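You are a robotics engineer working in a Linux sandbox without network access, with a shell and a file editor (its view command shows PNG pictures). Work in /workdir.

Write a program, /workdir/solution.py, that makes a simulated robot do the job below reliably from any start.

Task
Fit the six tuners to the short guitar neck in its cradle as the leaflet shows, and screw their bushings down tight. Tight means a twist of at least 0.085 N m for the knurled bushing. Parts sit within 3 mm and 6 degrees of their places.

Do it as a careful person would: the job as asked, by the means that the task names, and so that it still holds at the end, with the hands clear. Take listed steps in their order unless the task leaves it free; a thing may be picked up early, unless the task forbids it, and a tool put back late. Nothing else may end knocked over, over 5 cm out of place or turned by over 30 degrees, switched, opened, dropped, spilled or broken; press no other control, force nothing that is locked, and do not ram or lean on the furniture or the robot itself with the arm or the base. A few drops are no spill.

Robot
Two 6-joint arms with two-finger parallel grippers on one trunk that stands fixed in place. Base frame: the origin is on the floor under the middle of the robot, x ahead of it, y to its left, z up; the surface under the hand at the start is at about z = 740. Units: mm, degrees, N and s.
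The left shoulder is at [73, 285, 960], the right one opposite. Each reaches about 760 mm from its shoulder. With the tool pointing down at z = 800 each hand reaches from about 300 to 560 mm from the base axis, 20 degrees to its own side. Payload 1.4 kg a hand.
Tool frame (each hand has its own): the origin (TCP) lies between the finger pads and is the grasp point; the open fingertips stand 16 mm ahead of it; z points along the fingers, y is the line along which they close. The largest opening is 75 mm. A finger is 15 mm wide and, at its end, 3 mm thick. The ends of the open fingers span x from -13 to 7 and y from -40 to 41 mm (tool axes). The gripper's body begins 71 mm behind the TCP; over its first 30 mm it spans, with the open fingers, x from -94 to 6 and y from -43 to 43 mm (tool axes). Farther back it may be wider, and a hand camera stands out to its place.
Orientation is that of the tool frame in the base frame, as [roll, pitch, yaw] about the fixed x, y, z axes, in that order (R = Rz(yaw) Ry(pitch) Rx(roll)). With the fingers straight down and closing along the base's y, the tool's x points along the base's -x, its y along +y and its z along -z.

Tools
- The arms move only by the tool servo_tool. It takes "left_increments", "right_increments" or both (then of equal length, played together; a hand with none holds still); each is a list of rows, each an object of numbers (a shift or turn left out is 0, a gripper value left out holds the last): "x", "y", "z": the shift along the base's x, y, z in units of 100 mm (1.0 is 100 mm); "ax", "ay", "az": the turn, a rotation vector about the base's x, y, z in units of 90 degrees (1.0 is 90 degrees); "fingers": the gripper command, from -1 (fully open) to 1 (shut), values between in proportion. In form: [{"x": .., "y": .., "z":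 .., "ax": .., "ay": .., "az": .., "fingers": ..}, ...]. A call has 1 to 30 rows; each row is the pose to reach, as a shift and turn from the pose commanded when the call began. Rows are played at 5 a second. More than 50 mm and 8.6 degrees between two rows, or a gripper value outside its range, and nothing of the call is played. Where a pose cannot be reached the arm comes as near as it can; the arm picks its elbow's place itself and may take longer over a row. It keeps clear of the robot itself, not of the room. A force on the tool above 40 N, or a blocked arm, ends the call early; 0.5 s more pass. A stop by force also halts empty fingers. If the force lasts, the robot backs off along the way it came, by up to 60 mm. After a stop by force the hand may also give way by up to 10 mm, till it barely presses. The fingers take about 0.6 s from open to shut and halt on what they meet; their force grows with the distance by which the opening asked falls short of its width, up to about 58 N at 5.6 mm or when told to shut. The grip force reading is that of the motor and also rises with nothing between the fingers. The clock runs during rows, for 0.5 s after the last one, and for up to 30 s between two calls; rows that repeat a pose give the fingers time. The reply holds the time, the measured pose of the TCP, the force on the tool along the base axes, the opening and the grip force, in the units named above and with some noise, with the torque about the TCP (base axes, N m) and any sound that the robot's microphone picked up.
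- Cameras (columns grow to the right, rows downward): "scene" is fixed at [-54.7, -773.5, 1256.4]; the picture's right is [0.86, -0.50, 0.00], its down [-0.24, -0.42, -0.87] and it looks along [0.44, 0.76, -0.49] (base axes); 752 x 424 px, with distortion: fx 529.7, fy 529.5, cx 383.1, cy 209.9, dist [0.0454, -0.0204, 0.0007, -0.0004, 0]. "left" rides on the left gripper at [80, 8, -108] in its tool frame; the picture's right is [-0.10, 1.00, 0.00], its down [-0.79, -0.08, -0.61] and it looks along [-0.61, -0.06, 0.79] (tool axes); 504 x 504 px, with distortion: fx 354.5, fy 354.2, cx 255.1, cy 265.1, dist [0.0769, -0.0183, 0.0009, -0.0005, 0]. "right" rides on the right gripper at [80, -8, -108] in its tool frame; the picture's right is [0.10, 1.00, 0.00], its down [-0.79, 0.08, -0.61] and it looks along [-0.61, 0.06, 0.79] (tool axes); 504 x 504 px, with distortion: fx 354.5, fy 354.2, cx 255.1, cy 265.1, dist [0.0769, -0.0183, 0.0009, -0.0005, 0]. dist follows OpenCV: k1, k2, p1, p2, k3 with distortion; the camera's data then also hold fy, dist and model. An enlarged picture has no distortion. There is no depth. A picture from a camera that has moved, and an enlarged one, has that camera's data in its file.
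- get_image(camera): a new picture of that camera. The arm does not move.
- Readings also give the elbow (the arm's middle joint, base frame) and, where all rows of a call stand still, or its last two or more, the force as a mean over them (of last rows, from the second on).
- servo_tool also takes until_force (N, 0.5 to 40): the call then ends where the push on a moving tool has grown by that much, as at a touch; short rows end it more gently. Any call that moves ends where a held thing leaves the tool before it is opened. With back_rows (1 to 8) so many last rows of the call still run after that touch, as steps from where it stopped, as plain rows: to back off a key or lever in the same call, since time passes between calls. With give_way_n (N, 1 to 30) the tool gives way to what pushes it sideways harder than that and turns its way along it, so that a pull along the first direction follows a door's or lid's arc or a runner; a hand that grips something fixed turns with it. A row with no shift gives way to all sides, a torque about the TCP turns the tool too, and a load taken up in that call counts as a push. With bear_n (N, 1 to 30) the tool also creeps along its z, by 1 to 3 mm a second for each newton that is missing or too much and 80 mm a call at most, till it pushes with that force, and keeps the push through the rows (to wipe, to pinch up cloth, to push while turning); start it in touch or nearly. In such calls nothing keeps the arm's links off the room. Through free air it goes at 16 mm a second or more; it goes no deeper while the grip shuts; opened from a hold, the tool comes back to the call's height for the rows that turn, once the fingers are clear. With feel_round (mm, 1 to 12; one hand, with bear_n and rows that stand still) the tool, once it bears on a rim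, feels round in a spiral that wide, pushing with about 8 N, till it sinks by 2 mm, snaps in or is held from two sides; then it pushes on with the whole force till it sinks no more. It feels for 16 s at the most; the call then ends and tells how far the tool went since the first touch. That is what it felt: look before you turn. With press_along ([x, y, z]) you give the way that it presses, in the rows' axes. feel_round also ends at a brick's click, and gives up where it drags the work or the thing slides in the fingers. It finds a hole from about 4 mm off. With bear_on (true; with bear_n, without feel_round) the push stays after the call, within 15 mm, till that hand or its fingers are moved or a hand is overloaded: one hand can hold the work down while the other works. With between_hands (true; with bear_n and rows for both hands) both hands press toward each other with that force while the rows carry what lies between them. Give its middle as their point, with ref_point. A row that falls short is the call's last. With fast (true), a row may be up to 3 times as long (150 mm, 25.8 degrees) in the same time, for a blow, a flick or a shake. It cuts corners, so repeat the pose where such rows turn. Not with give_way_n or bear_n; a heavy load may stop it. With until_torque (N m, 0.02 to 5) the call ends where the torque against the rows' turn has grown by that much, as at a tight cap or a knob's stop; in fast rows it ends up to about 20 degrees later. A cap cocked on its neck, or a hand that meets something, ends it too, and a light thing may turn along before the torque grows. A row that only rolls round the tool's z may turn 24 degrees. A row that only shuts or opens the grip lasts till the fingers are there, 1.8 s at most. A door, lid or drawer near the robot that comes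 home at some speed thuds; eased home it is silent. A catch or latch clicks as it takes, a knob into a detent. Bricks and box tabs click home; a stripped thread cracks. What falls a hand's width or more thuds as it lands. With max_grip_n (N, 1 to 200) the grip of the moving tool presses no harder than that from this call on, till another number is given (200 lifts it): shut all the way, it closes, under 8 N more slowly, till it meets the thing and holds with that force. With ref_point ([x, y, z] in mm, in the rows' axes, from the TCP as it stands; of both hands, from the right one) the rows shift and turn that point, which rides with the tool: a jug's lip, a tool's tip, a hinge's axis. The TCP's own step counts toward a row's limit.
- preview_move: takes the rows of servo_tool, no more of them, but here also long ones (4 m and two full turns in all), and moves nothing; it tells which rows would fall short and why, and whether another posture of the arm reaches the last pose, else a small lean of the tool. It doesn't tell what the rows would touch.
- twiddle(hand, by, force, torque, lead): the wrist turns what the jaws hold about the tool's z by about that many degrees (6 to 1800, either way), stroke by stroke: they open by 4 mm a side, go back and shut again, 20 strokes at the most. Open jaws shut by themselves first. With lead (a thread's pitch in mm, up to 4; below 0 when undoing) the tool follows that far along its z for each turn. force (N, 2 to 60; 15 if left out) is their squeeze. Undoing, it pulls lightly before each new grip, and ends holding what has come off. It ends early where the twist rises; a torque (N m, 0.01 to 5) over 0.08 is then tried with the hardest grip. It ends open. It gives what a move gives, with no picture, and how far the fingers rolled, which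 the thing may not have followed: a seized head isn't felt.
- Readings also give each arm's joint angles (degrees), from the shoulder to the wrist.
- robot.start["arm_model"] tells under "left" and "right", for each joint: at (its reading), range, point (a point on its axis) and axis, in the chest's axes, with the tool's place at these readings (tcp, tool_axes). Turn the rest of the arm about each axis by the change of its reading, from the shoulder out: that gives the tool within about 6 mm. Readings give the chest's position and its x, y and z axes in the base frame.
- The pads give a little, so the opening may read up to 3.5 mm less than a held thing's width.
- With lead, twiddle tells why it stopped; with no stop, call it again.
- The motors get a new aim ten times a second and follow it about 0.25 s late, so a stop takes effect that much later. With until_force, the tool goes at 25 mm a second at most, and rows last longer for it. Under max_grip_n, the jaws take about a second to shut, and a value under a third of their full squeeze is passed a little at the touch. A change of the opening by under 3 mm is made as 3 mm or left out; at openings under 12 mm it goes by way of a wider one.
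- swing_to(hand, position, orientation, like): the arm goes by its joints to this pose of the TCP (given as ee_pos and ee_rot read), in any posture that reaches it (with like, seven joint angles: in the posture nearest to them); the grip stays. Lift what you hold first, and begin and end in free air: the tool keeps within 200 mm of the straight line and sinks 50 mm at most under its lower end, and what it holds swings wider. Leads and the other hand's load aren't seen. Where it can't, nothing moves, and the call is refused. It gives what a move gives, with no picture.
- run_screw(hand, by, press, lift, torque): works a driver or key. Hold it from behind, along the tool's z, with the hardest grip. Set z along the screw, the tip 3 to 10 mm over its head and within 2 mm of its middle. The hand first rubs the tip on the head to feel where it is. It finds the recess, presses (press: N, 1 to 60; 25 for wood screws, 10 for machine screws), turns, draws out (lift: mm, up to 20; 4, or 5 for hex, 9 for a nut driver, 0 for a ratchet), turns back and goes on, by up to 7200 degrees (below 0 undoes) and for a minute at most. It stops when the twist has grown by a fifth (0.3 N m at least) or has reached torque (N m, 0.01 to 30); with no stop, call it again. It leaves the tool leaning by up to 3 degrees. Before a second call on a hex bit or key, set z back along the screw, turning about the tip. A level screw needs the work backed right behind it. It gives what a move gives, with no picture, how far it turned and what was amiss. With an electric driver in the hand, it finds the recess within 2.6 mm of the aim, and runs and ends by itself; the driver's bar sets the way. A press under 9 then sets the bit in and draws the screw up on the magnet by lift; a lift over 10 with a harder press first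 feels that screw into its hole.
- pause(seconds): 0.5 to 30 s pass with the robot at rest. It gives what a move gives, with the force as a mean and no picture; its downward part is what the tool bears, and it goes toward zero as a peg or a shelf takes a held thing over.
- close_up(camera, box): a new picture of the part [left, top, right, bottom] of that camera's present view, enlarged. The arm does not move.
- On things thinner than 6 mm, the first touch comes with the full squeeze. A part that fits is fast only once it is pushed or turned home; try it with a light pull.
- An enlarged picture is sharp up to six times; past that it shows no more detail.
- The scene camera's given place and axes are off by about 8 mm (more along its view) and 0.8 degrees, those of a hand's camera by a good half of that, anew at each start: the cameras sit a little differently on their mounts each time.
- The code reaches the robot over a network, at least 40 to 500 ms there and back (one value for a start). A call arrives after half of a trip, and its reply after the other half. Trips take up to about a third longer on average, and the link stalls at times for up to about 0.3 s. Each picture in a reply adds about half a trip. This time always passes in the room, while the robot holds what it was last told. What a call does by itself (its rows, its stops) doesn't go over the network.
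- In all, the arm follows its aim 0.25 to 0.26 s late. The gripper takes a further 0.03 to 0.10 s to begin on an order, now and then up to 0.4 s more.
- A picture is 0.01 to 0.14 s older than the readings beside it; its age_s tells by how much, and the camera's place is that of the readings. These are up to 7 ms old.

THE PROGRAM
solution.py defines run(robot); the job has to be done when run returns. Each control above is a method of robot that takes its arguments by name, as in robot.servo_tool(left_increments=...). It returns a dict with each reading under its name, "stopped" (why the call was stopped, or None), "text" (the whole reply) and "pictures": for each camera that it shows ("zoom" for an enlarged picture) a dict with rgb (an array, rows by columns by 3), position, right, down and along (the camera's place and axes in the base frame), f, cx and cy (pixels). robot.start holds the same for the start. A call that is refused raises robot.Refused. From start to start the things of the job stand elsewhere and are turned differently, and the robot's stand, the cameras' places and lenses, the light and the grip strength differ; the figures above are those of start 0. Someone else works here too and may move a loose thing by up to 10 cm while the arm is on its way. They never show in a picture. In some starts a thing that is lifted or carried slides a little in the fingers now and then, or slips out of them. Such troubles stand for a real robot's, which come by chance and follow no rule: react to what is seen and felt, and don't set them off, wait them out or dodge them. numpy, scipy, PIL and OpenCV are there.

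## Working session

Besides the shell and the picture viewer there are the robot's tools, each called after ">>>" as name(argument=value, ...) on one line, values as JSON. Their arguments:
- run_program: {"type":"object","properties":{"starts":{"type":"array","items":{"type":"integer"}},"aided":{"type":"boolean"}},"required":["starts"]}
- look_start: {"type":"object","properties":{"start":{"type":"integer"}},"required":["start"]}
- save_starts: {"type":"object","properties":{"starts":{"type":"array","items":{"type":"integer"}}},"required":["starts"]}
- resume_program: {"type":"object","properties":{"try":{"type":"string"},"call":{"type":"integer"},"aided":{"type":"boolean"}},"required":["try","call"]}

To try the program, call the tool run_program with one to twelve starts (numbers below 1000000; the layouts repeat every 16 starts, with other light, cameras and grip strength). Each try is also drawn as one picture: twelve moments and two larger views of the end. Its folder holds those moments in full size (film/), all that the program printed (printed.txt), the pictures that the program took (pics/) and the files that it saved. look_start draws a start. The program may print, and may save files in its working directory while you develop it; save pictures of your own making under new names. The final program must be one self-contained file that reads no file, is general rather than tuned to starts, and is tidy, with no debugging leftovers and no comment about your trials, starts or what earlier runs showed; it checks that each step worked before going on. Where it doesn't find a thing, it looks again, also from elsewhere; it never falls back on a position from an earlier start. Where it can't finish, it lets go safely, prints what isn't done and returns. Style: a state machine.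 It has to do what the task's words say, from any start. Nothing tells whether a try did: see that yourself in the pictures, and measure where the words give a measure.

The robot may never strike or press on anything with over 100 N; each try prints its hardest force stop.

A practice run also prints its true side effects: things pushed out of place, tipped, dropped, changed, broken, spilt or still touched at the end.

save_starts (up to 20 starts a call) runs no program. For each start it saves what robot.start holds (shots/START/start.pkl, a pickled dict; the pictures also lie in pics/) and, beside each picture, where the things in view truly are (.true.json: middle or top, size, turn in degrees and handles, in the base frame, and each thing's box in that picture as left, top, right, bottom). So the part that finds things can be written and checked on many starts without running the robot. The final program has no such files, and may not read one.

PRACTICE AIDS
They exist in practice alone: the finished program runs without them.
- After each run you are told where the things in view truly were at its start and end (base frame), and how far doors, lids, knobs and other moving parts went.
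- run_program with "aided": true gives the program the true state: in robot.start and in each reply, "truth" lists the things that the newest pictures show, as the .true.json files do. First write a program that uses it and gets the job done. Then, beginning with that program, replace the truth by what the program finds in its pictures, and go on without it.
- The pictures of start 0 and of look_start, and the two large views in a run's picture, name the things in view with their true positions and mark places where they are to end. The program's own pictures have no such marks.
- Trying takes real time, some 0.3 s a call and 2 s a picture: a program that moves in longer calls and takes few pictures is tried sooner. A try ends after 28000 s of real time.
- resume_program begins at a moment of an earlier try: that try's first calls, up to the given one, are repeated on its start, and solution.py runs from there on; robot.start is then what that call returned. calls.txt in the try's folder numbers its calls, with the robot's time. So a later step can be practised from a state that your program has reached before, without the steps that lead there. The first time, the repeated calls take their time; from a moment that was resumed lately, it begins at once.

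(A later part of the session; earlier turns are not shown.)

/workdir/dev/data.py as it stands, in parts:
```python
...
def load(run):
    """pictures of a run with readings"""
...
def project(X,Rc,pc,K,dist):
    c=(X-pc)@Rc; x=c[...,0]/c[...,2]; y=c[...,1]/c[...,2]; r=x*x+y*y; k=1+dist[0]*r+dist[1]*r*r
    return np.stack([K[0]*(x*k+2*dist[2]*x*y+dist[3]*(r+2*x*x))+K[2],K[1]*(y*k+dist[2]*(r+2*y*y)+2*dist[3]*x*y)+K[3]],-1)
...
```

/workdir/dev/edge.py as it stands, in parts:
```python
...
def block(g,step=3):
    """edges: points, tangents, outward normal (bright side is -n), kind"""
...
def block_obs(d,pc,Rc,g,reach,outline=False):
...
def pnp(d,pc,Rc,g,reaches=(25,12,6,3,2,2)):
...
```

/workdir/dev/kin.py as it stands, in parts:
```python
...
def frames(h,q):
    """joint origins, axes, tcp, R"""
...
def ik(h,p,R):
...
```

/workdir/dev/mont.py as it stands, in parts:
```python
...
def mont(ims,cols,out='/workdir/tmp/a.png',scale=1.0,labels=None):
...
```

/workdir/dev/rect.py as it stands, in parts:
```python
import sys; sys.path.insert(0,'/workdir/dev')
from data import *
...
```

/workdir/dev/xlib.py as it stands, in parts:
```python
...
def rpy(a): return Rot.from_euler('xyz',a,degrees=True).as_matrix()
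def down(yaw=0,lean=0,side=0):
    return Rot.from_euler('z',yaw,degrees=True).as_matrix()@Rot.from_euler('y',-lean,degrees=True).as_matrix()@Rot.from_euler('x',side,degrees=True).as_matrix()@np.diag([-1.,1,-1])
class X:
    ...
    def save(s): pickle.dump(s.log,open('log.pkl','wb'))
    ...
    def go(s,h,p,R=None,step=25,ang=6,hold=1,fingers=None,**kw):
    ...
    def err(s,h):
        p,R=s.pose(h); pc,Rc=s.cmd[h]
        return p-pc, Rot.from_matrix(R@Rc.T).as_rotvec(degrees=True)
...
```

```bash
cd /workdir; cat > dev/e3.py <<'EOF'
from edge import *
np.set_printoptions(precision=2,suppress=True,linewidth=170)
S,g,MT=pickle.load(open('/workdir/tmp/e1.pkl','rb')); h='right'
D=load('/workdir/runs/007_start0'); X=block(g)[0][:,:3]
y=np.array([[-0.25,-0.99,0.92,3.48,-0.5,0.65]]); mp=MT[h][0]+[2.9,-.16,-1.1]; mR=Rot.from_rotvec([-.28,-.1,.02],degrees=True).as_matrix()@MT[h][1]
def pose(q):
    p,R=fk(h,q); return R@mR,p+R@mp+[13.85,-4.3,-3.7]-np.array([317,-107,770])
for d in D:
    Rt=Rot.from_matrix(d['Rc']@MT[h][1].T).as_matrix(); d['qp']=ik(h,d['pc']-Rt@MT[h][0],Rt); R,p=pose(d['qp']+[-0.25,-0.3,0,3.48,-0.5,0.65])
    d['P'],d['RR'],d['med'],d['n']=pnp(d,p,R,g,(12,6,3,2)); d['o']=block_obs(d,d['P'],d['RR'],g,2); d.pop('im'); d.pop('mask')
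    Rt=d['RR']@mR.T; d['qt']=ik(h,d['P']+[317,-107,770]-[13.85,-4.3,-3.7]-Rt@mp,Rt)
pickle.dump(D,open('/workdir/tmp/e3.pkl','wb'))
EOF
cat > dev/plot.py <<'EOF'
import cv2,numpy as np
def plot(series,title='',size=(380,260)):
    W,H=size; im=np.full((H,W,3),255,np.uint8); A=np.vstack([np.c_[x,y] for x,y in series]); lo=A.min(0);hi=A.max(0); hi=np.maximum(hi,lo+1e-6)
    f=lambda x,y:np.c_[40+(np.array(x)-lo[0])/(hi[0]-lo[0])*(W-50),H-20-(np.array(y)-lo[1])/(hi[1]-lo[1])*(H-40)].astype(np.int32)
    for (x,y),c in zip(series,[(200,0,0),(0,0,220),(0,150,0),(0,160,200),(160,0,160),(90,90,90)]):
        p=f(x,y); cv2.polylines(im,[p],False,c,1,cv2.LINE_AA); [cv2.circle(im,tuple(int(v) for v in a),2,c,-1) for a in p]
    for t,p in((title,(60,12)),(f'{hi[1]:.2f}',(0,24)),(f'{lo[1]:.2f}',(0,H-20)),(f'{lo[0]:.1f}',(35,H-4)),(f'{hi[0]:.1f}',(W-40,H-4))): cv2.putText(im,t,p,0,0.4,(0,0,0),1,cv2.LINE_AA)
    return im
EOF
cat > dev/e4.py <<'EOF'
from edge import *
from plot import plot; from mont import mont
np.set_printoptions(precision=2,suppress=True,linewidth=170)
D=pickle.load(open('/workdir/tmp/e3.pkl','rb')); o=[];o2=[]
print([round(d['med'],2) for d in D][::6])
for j in range(6):
    U=D[19*j:19*j+19]; qc=np.array([d['qc'] for d in U]);qp=np.array([d['qp'] for d in U]);qt=np.array([d['qt'] for d in U]); q=np.array([d['q'] for d in U])
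    o.append(plot([(qc[:,j],qp[:,j]-qc[:,j]),(qc[:,j],q[:,j]-qc[:,j])],f'J{j+1} read-cmd vs cmd')); o2.append(plot([(qp[:,j],qt[:,j]-qp[:,j])],f'J{j+1} true-read vs read'))
    print(j,'std of read-cmd',(qp-qc).std(0),'std true-read',(qt-qp).std(0))
U=D[114:132]; qp=np.array([d['qp'] for d in U]);qt=np.array([d['qt'] for d in U]); e=qt-qp; lean=180-qp[:,1:4].sum(1)
o2.append(plot([(lean,e[:,k]) for k in(1,2,3)]+[(lean,e[:,1:4].sum(1))],'lean: J2 J3 J4 sum'))
U=D[132:]; qp=np.array([d['qp'] for d in U]);qt=np.array([d['qt'] for d in U]); e=qt-qp
o2.append(plot([(qp[:,4],e[:,k]) for k in(4,0,5)],'side: J5 J1 J6'))
mont(o+o2,4)
EOF
cd dev; python3 e3.py; python3 e4.py
```

```text
[np.float64(0.1), np.float64(0.1), np.float64(0.09), np.float64(0.1), np.float64(0.1), np.float64(0.1), np.float64(0.1), np.float64(0.11), np.float64(0.12), np.float64(0.1), np.float64(0.12), np.float64(0.1), np.float64(0.12), np.float64(0.11), np.float64(0.1), np.float64(0.11), np.float64(0.09), np.float64(0.11), np.float64(0.1), np.float64(0.1), np.float64(0.12), np.float64(0.09), np.float64(0.11), np.float64(0.09), np.float64(0.13)]
0 std of read-cmd [0.11 0.16 0.2  0.05 0.04 0.03] std true-read [0.12 0.06 0.07 0.07 0.05 0.04]
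1 std of read-cmd [0.08 0.26 0.23 0.09 0.03 0.02] std true-read [0.07 0.08 0.07 0.1  0.05 0.04]
2 std of read-cmd [0.14 0.06 0.2  0.04 0.04 0.02] std true-read [0.12 0.06 0.06 0.08 0.03 0.04]
3 std of read-cmd [0.12 0.04 0.12 0.35 0.03 0.02] std true-read [0.11 0.05 0.06 0.13 0.03 0.04]
4 std of read-cmd [0.08 0.11 0.29 0.06 0.35 0.02] std true-read [0.09 0.06 0.07 0.07 0.09 0.04]
5 std of read-cmd [0.04 0.07 0.07 0.02 0.01 0.44] std true-read [0.05 0.06 0.06 0.05 0.03 0.05]
```

View /workdir/tmp/a.png

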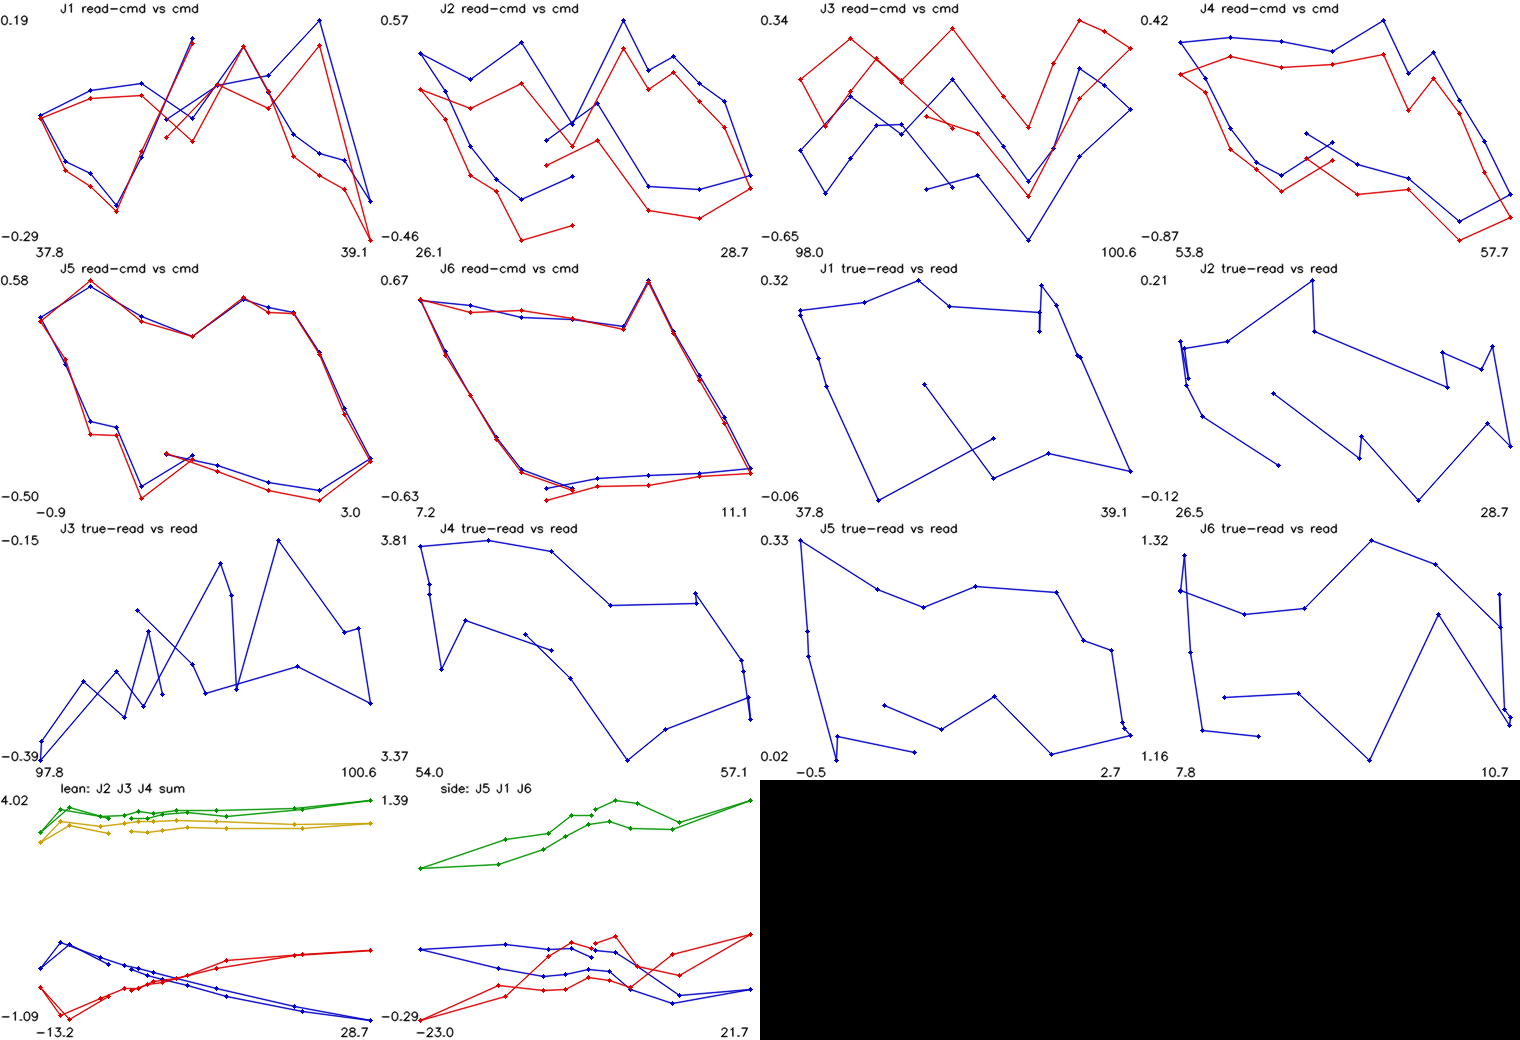

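```bash
cd /workdir; cat > dev/e5.py <<'EOF'
from edge import *
np.set_printoptions(precision=2,suppress=True,linewidth=170)
S,g,MT=pickle.load(open('/workdir/tmp/e1.pkl','rb')); D=pickle.load(open('/workdir/tmp/e3.pkl','rb')); h='right'
X=block(g)[0][:,:3]; S=[d for d in S if d['h']==h and d['med']<.26]
for d in S: d['o']=block_obs(d,d['P'],d['RR'],g,2)
U=S+D[:114:2]+D[114:]
def grav(h,q):
    Pj,A,p,R=frames(h,q)
    coms=[(1,(Pj[1]+Pj[2])/2,1.4),(2,(Pj[2]+Pj[3])/2,1.0),(3,(Pj[3]+Pj[4])/2,0.45),(4,Pj[4]+R[:,2]*20,0.4),(5,Pj[4]+R[:,2]*80,0.6)]
    return np.array([sum(np.cross(c-Pj[j],[0,0,-9.81*m])@A[j] for l,c,m in coms if l>=j)/1000 for j in range(6)])
print('mount',np.mean([d['R'].T@(d['pc']-d['p']) for d in D],0),np.std([d['R'].T@(d['pc']-d['p']) for d in D],0), np.std([Rot.from_matrix(MT[h][1].T@d['R'].T@d['Rc']).as_rotvec(degrees=True) for d in D],0))
m0=np.mean([d['R'].T@(d['pc']-d['p']) for d in D],0); mR=Rot.from_matrix([d['R'].T@d['Rc'] for d in D]).mean().as_matrix()
for d in U:
    Rt=Rot.from_matrix(d['Rc']@mR.T).as_matrix(); d['qp']=ik(h,d['pc']-Rt@m0,Rt)
    d['g']=grav(h,d['q']); Pj,A,p,R=frames(h,d['q']); F=np.array(d['r'][h+'_wrist_force']);T=np.array(d['r'][h+'_wrist_torque'])
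    d['tau']=np.cross(A,p-Pj)@F/1000+A@T
    # information of the picture about the camera pose
    o=d['o']; f=lambda x:((project(X[o[0]],Rot.from_rotvec(x[3:],degrees=True).as_matrix()@d['RR'],d['P']+x[:3],d['K'],d['dist'])-o[1])*o[2]).sum(1)
    J=np.array([(f(np.eye(6)[k]*1e-3)-f(np.zeros(6)))/1e-3 for k in range(6)]).T; d['W']=np.linalg.cholesky(J.T@J/len(J)).T
E=np.array([d['qc']-d['qp'] for d in U]); TAU=np.array([d['tau'] for d in U])
print('kp Nm/deg',[(np.polyfit(E[:,j],TAU[:,j],1).round(2),np.corrcoef(E[:,j],TAU[:,j])[0,1].round(2)) for j in range(6)]); print('tau std',TAU.std(0),'lag mean',E.mean(0))
def back(d,w):
    hs=np.vstack([d['hist'],d['qp']]); b=np.zeros(6)
    for a in np.diff(hs,axis=0): b=np.clip(b+a/w,-1,1)
    return b
feats={'none':lambda d:np.zeros(6),'lag':lambda d:d['qc']-d['qp'],'tau':lambda d:d['tau'],'tanh tau':lambda d:np.tanh(d['tau']/TAU.std(0)*1.5),'back.15':lambda d:back(d,.15),'back.07':lambda d:back(d,.07)}
for name,qk in [(n,'qp') for n in feats]+[('lag','q'),('tau','q')]:
    for d in U: d['b']=feats[name](d)
    def pose(d,y):
        p,R=fk(h,d[qk]+y[:6]+y[6:12]*d['g']+y[18:24]*d['b']); p=p+y[24:27]
        return R@Rot.from_rotvec(y[15:18],degrees=True).as_matrix()@mR,p+R@(m0+y[12:15])-[317,-107,770]
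    sig=np.array([3]*6+[1]*6+[4]*3+[.5]*3+[1]*6+[20]*3)
    def res(d,y):
        R,p=pose(d,y); return d['W']@np.r_[p-d['P'],Rot.from_matrix(R@d['RR'].T).as_rotvec(degrees=True)]
    s=least_squares(lambda y:np.r_[np.concatenate([res(d,y*sig) for d in U]),y*.2],np.zeros(27),loss='soft_l1',f_scale=.3); y=s.x*sig
    E=np.array([(lambda R,p:R@(d['RR'].T@(-d['P']))+p)(*pose(d,y)) for d in U])
    print(name,qk,'cost',round(s.cost,1),'rms mm',np.sqrt((E**2).mean(0)),y[18:24])
    if name=='tau' and qk=='qp': print(y[:24].reshape(-1,6),y[24:]); np.save('/workdir/tmp/y_right.npy',y)
EOF
cd dev; time python3 e5.py
```

```text
mount [  79.25   -7.72 -108.27] [0.16 0.15 0.15] [0.03 0.03 0.03]
kp Nm/deg [(array([-0.15, -0.01]), np.float64(-0.08)), (array([-0.13,  0.09]), np.float64(-0.19)), (array([-0.16,  0.02]), np.float64(-0.11)), (array([ 0.08, -0.01]), np.float64(0.13)), (array([-0., -0.]), np.float64(-0.0)), (array([-0.09, -0.  ]), np.float64(-0.39))]
tau std [0.22 0.39 1.1  0.83 0.1  0.08] lag mean [-0.03  0.07  0.15 -0.32  0.    0.03]
none qp cost 31.2 rms mm [0.55 0.6  0.39] [ 0.  0. -0. -0.  0. -0.]
lag qp cost 28.3 rms mm [0.48 0.56 0.43] [ 0.26 -0.07 -0.06 -0.08 -0.04 -0.13]
tau qp cost 26.3 rms mm [0.47 0.54 0.36] [ 0.08  0.17 -0.09  0.05  0.1   0.1 ]
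[[-0.02 -0.75  0.74  2.7  -0.51  0.96]
 [-0.    0.08 -0.01  0.93  1.09  0.  ]
 [ 2.45  0.35 -4.97 -0.01 -0.07  0.01]
 [ 0.08  0.17 -0.09  0.05  0.1   0.1 ]] [15.54 -4.75 -3.77]
tanh tau qp cost 26.8 rms mm [0.47 0.53 0.38] [ 0.01  0.05 -0.07 -0.01  0.03 -0.02]
back.15 qp cost 19.5 rms mm [0.42 0.38 0.3 ] [-0.11 -0.07 -0.01 -0.08 -0.09 -0.09]
back.07 qp cost 22.4 rms mm [0.46 0.44 0.33] [-0.11 -0.08 -0.02 -0.06 -0.09 -0.1 ]
lag q cost 27.3 rms mm [0.48 0.52 0.4 ] [ 0.15 -0.04 -0.05 -0.06 -0.05 -0.07]
tau q cost 25.1 rms mm [0.46 0.5  0.31] [ 0.05  0.12 -0.08  0.06  0.15  0.18]
real	1m10.478s
user	1m24.795s
sys	0m0.236s
```

```bash
cd /workdir; cat > dev/e6.py <<'EOF'
from data import *
np.set_printoptions(precision=2,suppress=True,linewidth=170)
L=pickle.load(open('/workdir/runs/007_start0/log.pkl','rb')); h='right'
S=[e for e in L if e['name']=='servo_tool' and 'right_increments' in e['kw']][1:]
for k in list(range(0,10))+list(range(38,57))+list(range(76,86)):
    e=S[k]; r=e['r']; q=ik(h,r[h+'_ee_pos'],rpy(r[h+'_ee_rot'])); qc=ik(h,*e['cmd'][h]); Pj,A,p,R=frames(h,q); F=np.array(r[h+'_mean force']);T=np.array(r[h+'_wrist_torque'])
    print(k,qc,q-qc,p-e['cmd'][h][0],F,T)
print(S[3]['r']['text'])
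EOF
cd dev; python3 e6.py
```

```text
0 [38.32 26.72 98.62 54.66 -0.    8.12] [-0.07 -0.01 -0.38  0.55 -0.32 -0.17] [-0.33  0.31  1.78] [-2.46 -1.97  0.4 ] [0.01 0.03 0.  ]
1 [38.52 26.72 98.62 54.66  0.    8.12] [ 0.05 -0.08 -0.27  0.42 -0.21 -0.05] [-0.59  0.62  1.68] [-0.52 -0.94  0.63] [0.   0.03 0.02]
2 [38.72 26.72 98.62 54.66  0.    8.12] [-0.   -0.02 -0.15  0.44 -0.24 -0.  ] [-1.16 -0.07  0.98] [1.38 0.52 0.66] [-0.01  0.06  0.02]
3 [38.92 26.72 98.62 54.66  0.    8.12] [ 0.13 -0.05 -0.11  0.45 -0.04  0.03] [-1.52 -0.05  0.98] [-3.01 -3.12  0.24] [0.02 0.02 0.04]
4 [39.12 26.72 98.62 54.66 -0.    8.12] [-0.29 -0.1  -0.03  0.4  -0.24 -0.09] [-0.38 -1.63  0.98] [1.45 1.1  0.04] [-0.04 -0.02 -0.03]
5 [39.02 26.72 98.62 54.66  0.    8.12] [-0.18 -0.11  0.01  0.37 -0.24 -0.08] [-0.85 -1.19  0.88] [ 1.68  1.69 -0.02] [ 0.01  0.01 -0.05]
6 [38.92 26.72 98.62 54.66  0.    8.12] [-0.15 -0.13  0.09  0.31 -0.24 -0.05] [-1.12 -1.15  0.68] [2.2  1.96 0.32] [-0.07  0.02 -0.04]
7 [38.82 26.72 98.62 54.66  0.    8.12] [-0.11 -0.15  0.17  0.25 -0.24 -0.11] [-1.39 -1.11  0.48] [2.24 2.12 0.2 ] [-0.04  0.05 -0.01]
8 [38.72 26.72 98.62 54.66  0.    8.12] [ 0.03 -0.   -0.04  0.44 -0.06 -0.07] [-1.46 -0.77  0.48] [-2.37 -1.64 -0.59] [-0.02  0.06  0.01]
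9 [38.62 26.72 98.62 54.66  0.    8.12] [ 0.13 -0.08  0.06  0.32 -0.04 -0.07] [-1.73 -0.33  0.48] [-2.7  -1.76 -0.28] [0.   0.03 0.01]
38 [38.12 26.72 99.02 54.66 -0.    8.12] [ 0.01  0.16 -0.09  0.03 -0.07 -0.09] [-0.02  0.23 -0.49] [-0.83 -0.75 -0.47] [0.03 0.01 0.03]
39 [38.12 26.72 99.42 54.66 -0.    8.12] [-0.14  0.2  -0.17  0.05 -0.13 -0.04] [ 0.62 -0.12 -0.49] [ 0.81  0.65 -0.66] [ 0.02 -0.03  0.  ]
40 [38.12 26.72 99.82 54.66 -0.    8.12] [-0.13  0.22 -0.45  0.03 -0.04 -0.03] [2.07 0.83 0.31] [-0.56 -0.3   0.2 ] [ 0.01 -0.02  0.01]
41 [ 38.12  26.72 100.22  54.66  -0.     8.12] [-0.07  0.19 -0.01  0.03 -0.06  0.02] [-0.18 -0.42 -0.92] [ 1.98  1.8  -0.25] [0.03 0.04 0.03]
42 [ 38.12  26.72 100.62  54.66  -0.     8.12] [-0.05  0.02  0.21 -0.02 -0.11 -0.06] [-0.92 -0.76 -0.76] [ 3.47  3.08 -0.54] [0.   0.06 0.  ]
43 [ 38.12  26.72 100.42  54.66   0.     8.12] [-0.06  0.08  0.29  0.04 -0.11 -0.06] [-1.55 -1.29 -1.28] [-0.82 -0.67 -1.15] [-0.02  0.02  0.01]
44 [ 38.12  26.72 100.22  54.66  -0.     8.12] [ 0.05  0.02  0.34  0.05 -0.08 -0.05] [-2.08 -1.02 -1.12] [ 1.87  1.4  -1.21] [0.01 0.04 0.02]
45 [ 38.12  26.72 100.02  54.66  -0.     8.12] [-0.06 -0.01  0.14 -0.04 -0.11 -0.06] [-0.51 -0.45 -0.45] [-1.94 -1.31 -0.7 ] [ 0.03 -0.02  0.01]
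46 [38.12 26.72 99.82 54.66 -0.    8.12] [-0.18  0.08 -0.14  0.05 -0.17 -0.08] [ 0.77 -0.17  0.11] [-1.44 -0.93  0.09] [ 0.04  0.02 -0.01]
47 [38.12 26.72 99.62 54.66  0.    8.12] [-0.13  0.12 -0.    0.07 -0.17 -0.14] [-0.16 -0.6  -0.54] [-2.69 -1.98 -0.7 ] [-0.01 -0.02  0.03]
48 [38.12 26.72 99.22 54.66 -0.    8.12] [ 0.1   0.04  0.3   0.06 -0.04  0.  ] [-2.1  -0.74 -1.14] [ 0.53  0.41 -1.58] [0.03 0.04 0.  ]
49 [38.12 26.72 98.82 54.66 -0.    8.12] [ 0.13  0.06  0.07 -0.03 -0.04 -0.07] [-0.84  0.41 -0.56] [-1.4  -1.71 -1.18] [0.06 0.02 0.03]
50 [38.12 26.72 98.42 54.66 -0.    8.12] [ 0.18 -0.02  0.26 -0.04  0.   -0.02] [-1.67 -0.02 -0.79] [ 2.37  1.22 -0.58] [-0.05  0.04  0.03]
51 [38.12 26.72 98.02 54.66 -0.    8.12] [ 0.24  0.05  0.07 -0.03 -0.03 -0.06] [-1.19  0.85 -0.54] [-2.09 -1.98 -0.82] [ 0.03  0.01 -0.02]
52 [38.12 26.72 98.22 54.66 -0.    8.12] [ 0.24  0.04 -0.14 -0.01 -0.03 -0.06] [-0.28  1.56  0.24] [ 0.26 -0.05 -0.13] [0.01 0.02 0.02]
53 [38.12 26.72 98.42 54.66 -0.    8.12] [ 0.21  0.03  0.02 -0.07 -0.07 -0.09] [-0.77  1.08 -0.29] [2.33 1.47 0.36] [0.01 0.05 0.06]
54 [38.12 26.72 98.62 54.66 -0.    8.12] [ 0.04 -0.01  0.17 -0.07 -0.11 -0.06] [-0.86 -0.   -0.52] [2.21 2.13 0.01] [-0.01  0.    0.02]
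55 [38.12 26.72 98.82 54.66 -0.    8.12] [-0.05  0.06  0.06 -0.03 -0.04 -0.05] [-0.14 -0.39 -0.56] [1.45 1.59 0.38] [-0.01  0.04 -0.04]
56 [38.12 26.72 99.22 54.66 -0.    8.12] [-0.08  0.12 -0.15  0.02 -0.08 -0.08] [ 0.6   0.16 -0.14] [-1.34 -0.74  0.4 ] [ 0.01 -0.02 -0.01]
76 [38.12 26.72 98.62 54.66  0.6   8.12] [-0.12 -0.05  0.52  0.08 -0.27 -0.02] [-2.63 -1.93 -1.36] [ 0.88  0.61 -0.89] [-0.01  0.08 -0.01]
77 [38.12 26.72 98.62 54.66  1.2   8.12] [-0.04 -0.01  0.43  0.11 -0.37 -0.04] [-2.81 -1.16 -1.23] [-1.41 -1.24 -1.18] [0.04 0.04 0.02]
78 [38.12 26.72 98.62 54.66  1.8   8.12] [-0.17 -0.07  0.42  0.14 -0.46 -0.07] [-2.48 -1.59 -0.91] [-0.16  0.1  -0.81] [ 0.    0.   -0.04]
79 [38.12 26.72 98.62 54.66  2.4   8.12] [-0.2  -0.02  0.07  0.12 -0.5  -0.09] [-0.86 -0.32 -0.01] [-1.95 -1.45 -0.58] [0.02 0.04 0.  ]
80 [38.12 26.72 98.62 54.66  3.    8.12] [-0.05 -0.06  0.27  0.07 -0.31 -0.05] [-1.73 -0.65 -0.52] [ 1.96  1.51 -1.08] [ 0.01  0.03 -0.01]
81 [38.12 26.72 98.62 54.66  2.7   8.12] [-0.06  0.05 -0.19  0.2  -0.08 -0.05] [ 0.2  -0.03  0.49] [-2.07 -1.87 -0.5 ] [-0.04  0.02  0.01]
82 [38.12 26.72 98.62 54.66  2.4   8.12] [ 0.15  0.04 -0.15  0.17  0.22 -0.05] [-0.06  0.18  0.39] [-2.52 -2.28 -0.19] [ 0.01 -0.03  0.04]
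83 [38.12 26.72 98.62 54.66  2.1   8.12] [ 0.05  0.15 -0.24  0.14  0.42 -0.04] [ 0.98 -0.41  0.1 ] [-2.79 -2.3  -0.21] [-0.03 -0.04 -0.03]
84 [38.12 26.72 98.62 54.66  1.8   8.12] [ 0.03  0.06 -0.04 -0.01  0.42 -0.07] [ 0.82 -0.79 -0.21] [2.2  1.53 0.24] [-0.03  0.02  0.01]
85 [38.12 26.72 98.62 54.66  1.5   8.12] [ 0.06  0.07  0.13 -0.01  0.49 -0.04] [ 0.06 -1.38 -0.81] [ 3.25  2.35 -0.08] [-0.06  0.04 -0.03]
clock: 21.5
left_ee_pos: [299.7, 332.8, 1000.0]
left_ee_rot: [179.6, 0.2, -179.6]
left_wrist_force: [-0.2, -0.7, -1.2]
left_mean force: [-1.28, -0.34, -0.46]
left_wrist_torque: [0.04, -0.02, 0.05]
left_gripper_width: 75.0
left_grip_force: 0.0
left_joint angles: [-6.4, 2.8, 0.0, 97.1, 79.8, 90.4, -6.0]
left_elbow: [93.0, 304.1, 1223.8]
right_ee_pos: [311.1, -88.1, 863.7]
right_ee_rot: [180.0, -0.3, -149.1]
right_wrist_force: [-2.8, -3.1, 0.9]
right_mean force: [-3.01, -3.12, 0.24]
right_wrist_torque: [0.02, 0.02, 0.04]
right_gripper_width: 75.0
right_grip_force: 0.0
right_joint angles: [39.0, 26.7, 0.0, 98.5, 55.1, 89.9, 8.1]
right_elbow: [168.0, -213.0, 1196.0]
right joints allow a turn about the tool's z of: [110.0, -130.0]
chest position: [0.0, 0.2, 960.2]
chest axes: [[1.0, 0.0, 0.0], [0.0, 1.0, 0.0], [0.0, 0.0, 1.0]]
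```

```bash
cd /workdir; cat > solution.py <<'EOF'
import sys,os,time
sys.path.insert(0,'/workdir/dev')
from xlib import *
np.set_printoptions(precision=2,suppress=True,linewidth=170)
def run(robot):
    x=X(robot); h='right'
    x.go('left',[300,330,1000],down(0))
    p=np.array([340,-100,830.]); x.go(h,p,down(20))
    def rep(tag,E):
        E=np.array(E); print(tag,'mean',E.mean(0),'std',E.std(0),'step',np.diff(E,axis=0).std(0)); 
    def e(): return np.r_[x.err(h)[0],ik(h,*x.pose(h))-ik(h,*x.cmd[h])]
    E=[]
    for i in range(14): x.go(h,p,hold=0); E.append(e())
    rep('zero',E); print(np.array(E)[:,:3].T)
    E=[]
    for i in range(14): x.go(h,p+[0,0,-0.1*(i+1)],hold=0); E.append(e())
    rep('0.1',E); print(np.array(E)[:,:3].T)
    E=[]
    for i in range(14): x.go(h,p+[0,0,-2-1*i],hold=0); E.append(e())
    rep('1mm',E); print(np.array(E)[:,:3].T)
    for step,hold,kw in ((12,0,{}),(12,4,{}),(1,0,{}),(1,4,{}),(2,0,dict(until_force=10))):
        E=[]
        for i in range(9):
            x.go(h,p,hold=0); x.go(h,p-[0,0,10],step=step,hold=hold,**kw); E.append(e())
        rep(f'10 down {step} {hold} {kw}',E); print(np.array(E)[:,:3].T)
    x.save()
EOF
```

```text
(no output)
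```

>>> run_program(starts=[0])

```text
start 0: the program ran to its end; ended at 175 s after 134 calls; force stops 0; side effects: none; picture: runs/008_start0/film.png
truly, at the start (base frame, mm): short guitar neck middle [472.0, 124.0, 753.0], turned -88.0 degrees; sealed tuner middle [332.0, -445.0, 760.0], turned -9.0 degrees; sealed tuner middle [625.0, -275.0, 760.0], turned -54.0 degrees; sealed tuner middle [337.0, -310.0, 769.0], turned 180.0 degrees; sealed tuner middle [397.0, -320.0, 769.0], turned -163.0 degrees; sealed tuner middle [207.0, -170.0, 760.0], turned -8.0 degrees; sealed tuner middle [526.0, -226.0, 760.0], turned -2.0 degrees; knurled bushing middle [215.0, -1.0, 746.0], turned -2.0 degrees; knurled bushing middle [347.0, -204.0, 746.0], turned 155.0 degrees; knurled bushing middle [331.0, -257.0, 755.0], turned -41.0 degrees; knurled bushing middle [396.0, -188.0, 746.0], turned -160.0 degrees; knurled bushing middle [525.0, -289.0, 746.0], turned -42.0 degrees; tuner board middle [357.0, -285.0, 749.0], turned -90.0 degrees; neck cradle middle [317.0, 120.0, 765.0], turned -90.0 degrees; red patch lead middle [439.0, -567.0, 743.0]; tuner leaflet middle [663.0, -21.0, 873.0], turned -93.0 degrees
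truly, at the end (base frame, mm): short guitar neck middle [472.0, 124.0, 753.0], turned -88.0 degrees; sealed tuner middle [332.0, -445.0, 760.0], turned -9.0 degrees; sealed tuner middle [625.0, -275.0, 760.0], turned -54.0 degrees; sealed tuner middle [337.0, -310.0, 769.0], turned 180.0 degrees; sealed tuner middle [397.0, -320.0, 769.0], turned -163.0 degrees; sealed tuner middle [207.0, -170.0, 760.0], turned -8.0 degrees; sealed tuner middle [526.0, -226.0, 760.0], turned -2.0 degrees; knurled bushing middle [215.0, -1.0, 746.0], turned -2.0 degrees; knurled bushing middle [347.0, -204.0, 746.0], turned 155.0 degrees; knurled bushing middle [331.0, -257.0, 755.0], turned -41.0 degrees; knurled bushing middle [396.0, -188.0, 746.0], turned -160.0 degrees; knurled bushing middle [525.0, -289.0, 746.0], turned -42.0 degrees; tuner board middle [357.0, -285.0, 749.0], turned -90.0 degrees; neck cradle middle [317.0, 120.0, 765.0], turned -90.0 degrees; tuner leaflet middle [663.0, -21.0, 873.0], turned -93.0 degrees; carton middle [317.0, 610.0, 750.0], turned 0.0 degrees
-0.9 -1. ]
 [ 2.2  2.2  2.2  2.2  2.2  2.2  2.2  2.2  2.2  2.2  2.2  2.2  2.1  1.9]]
0.1 mean [-1.21 -0.12  1.56 -0.06 -0.27  0.07  0.27 -0.43 -0.45] std [0.32 0.55 0.51 0.08 0.07 0.09 0.09 0.01 0.08] step [0.25 0.34 0.25 0.05 0.05 0.05 0.04 0.01 0.03]
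[[-0.9 -0.9 -0.9 -1.2 -0.9 -0.9 -1.1 -0.9 -1.4 -1.6 -1.6 -1.7 -1.7 -1.2]
 [-1.  -1.  -1.  -0.5  0.4  0.4  0.4  0.6  0.3  0.1  0.1  0.   0.  -0.5]
 [ 2.   2.1  2.2  2.3  2.1  2.1  1.3  1.2  0.9  1.   1.1  1.1  1.2  1.2]]
1mm mean [-1.05 -0.25  2.03 -0.1  -0.34  0.07  0.32 -0.42 -0.36] std [0.47 0.42 0.52 0.05 0.09 0.15 0.1  0.02 0.03] step [0.41 0.51 0.46 0.07 0.08 0.13 0.1  0.02 0.05]
[[-1.1 -1.1 -0.6 -0.7 -0.8 -0.6 -0.8 -1.7 -1.7 -1.6 -1.9 -1.  -0.7 -0.4]
 [-0.6 -0.2 -0.6 -0.4  0.   0.4  0.2 -0.8 -0.7 -0.6  0.  -0.3 -0.5  0.6]
 [ 1.6  2.3  2.4  2.7  2.7  2.5  2.6  2.   1.2  1.2  1.5  2.3  1.7  1.7]]
10 down 12 0 {} mean [-1.46 -0.16  2.18 -0.07 -0.35  0.06  0.41 -0.44 -0.27] std [0.66 0.62 0.48 0.13 0.11 0.12 0.06 0.01 0.06] step [0.8  0.59 0.49 0.11 0.15 0.19 0.08 0.01 0.07]
[[-1.4 -1.3 -1.3 -2.4 -2.1 -2.4 -0.5 -0.9 -0.8]
 [-0.8 -0.5  0.4  0.   0.8  0.6 -0.1 -0.8 -1. ]
 [ 2.6  2.6  2.6  2.5  2.   1.8  2.   2.4  1.1]]
10 down 12 4 {} mean [-0.83  0.    1.68 -0.09 -0.3   0.08  0.21 -0.41 -0.22] std [0.53 0.93 0.48 0.12 0.14 0.25 0.13 0.01 0.03] step [0.92 0.47 0.7  0.1  0.08 0.26 0.17 0.01 0.04]
[[-0.7 -0.7 -0.4 -1.7  0.2 -0.7 -1.2 -0.9 -1.4]
 [ 0.5  1.1  1.1  0.9  0.4 -0.7 -0.9 -1.3 -1.1]
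 [ 1.3  1.5  1.7  1.7  2.8  1.4  1.   1.7  2. ]]
10 down 1 0 {} mean [-1.18  0.33  1.68 -0.01 -0.28  0.05  0.27 -0.4  -0.2 ] std [0.53 0.56 0.74 0.07 0.14 0.14 0.08 0.04 0.04] step [0.82 0.74 1.26 0.12 0.22 0.17 0.13 0.02 0.07]
[[-1.8 -1.3 -1.6 -0.3 -0.8 -1.1 -0.6 -2.  -1.1]
 [ 0.   0.3  0.7  1.1 -0.1  0.7  0.7  0.5 -0.9]
 [ 1.7  1.5  1.6  0.8  1.6  2.1  3.2  0.5  2.1]]
10 down 1 4 {} mean [-1.27  0.08  1.6  -0.01 -0.3   0.1   0.25 -0.32 -0.15] std [0.53 0.41 0.66 0.05 0.17 0.2  0.12 0.01 0.03] step [0.7  0.64 1.16 0.08 0.24 0.26 0.19 0.02 0.05]
[[-1.4 -0.6 -1.6 -1.3 -0.3 -1.  -1.5 -1.5 -2.2]
 [-0.2  0.3  0.1 -0.2  0.9  0.3  0.1 -0.7  0.1]
 [ 2.1  0.7  2.2  1.7  2.2  0.2  1.6  1.8  1.9]]
10 down 2 0 {'until_force': 10} mean [-1.41  0.11  1.84  0.01 -0.37  0.15  0.24 -0.32 -0.13] std [0.36 0.45 0.29 0.07 0.07 0.14 0.09 0.   0.04] step [0.54 0.49 0.45 0.08 0.09 0.19 0.13 0.   0.05]
[[-1.4 -1.7 -1.4 -1.6 -1.4 -1.1 -0.6 -1.9 -1.6]
 [ 0.9  0.1  0.  -0.7 -0.4  0.2  0.3  0.6  0. ]
 [ 1.8  1.8  2.2  1.4  1.9  2.3  1.9  1.9  1.4]]
```

```bash
cd /workdir; head -5 runs/008_start0/printed.txt
```

```text
zero mean [-1.04 -0.98  2.17 -0.19 -0.29 -0.02  0.51 -0.46 -0.59] std [0.13 0.08 0.08 0.   0.03 0.05 0.05 0.01 0.  ] step [0.05 0.05 0.06 0.01 0.02 0.05 0.05 0.01 0.01]
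[[-1.3 -1.2 -1.2 -1.1 -1.1 -1.1 -1.  -1.  -1.  -0.9 -0.9 -0.9 -0.9 -0.9]
 [-1.1 -1.1 -1.1 -1.  -1.  -1.  -1.  -0.9 -0.9 -0.9 -0.9 -0.9 -0.9 -1. ]
 [ 2.2  2.2  2.2  2.2  2.2  2.2  2.2  2.2  2.2  2.2  2.2  2.2  2.1  1.9]]
0.1 mean [-1.21 -0.12  1.56 -0.06 -0.27  0.07  0.27 -0.43 -0.45] std [0.32 0.55 0.51 0.08 0.07 0.09 0.09 0.01 0.08] step [0.25 0.34 0.25 0.05 0.05 0.05 0.04 0.01 0.03]
```

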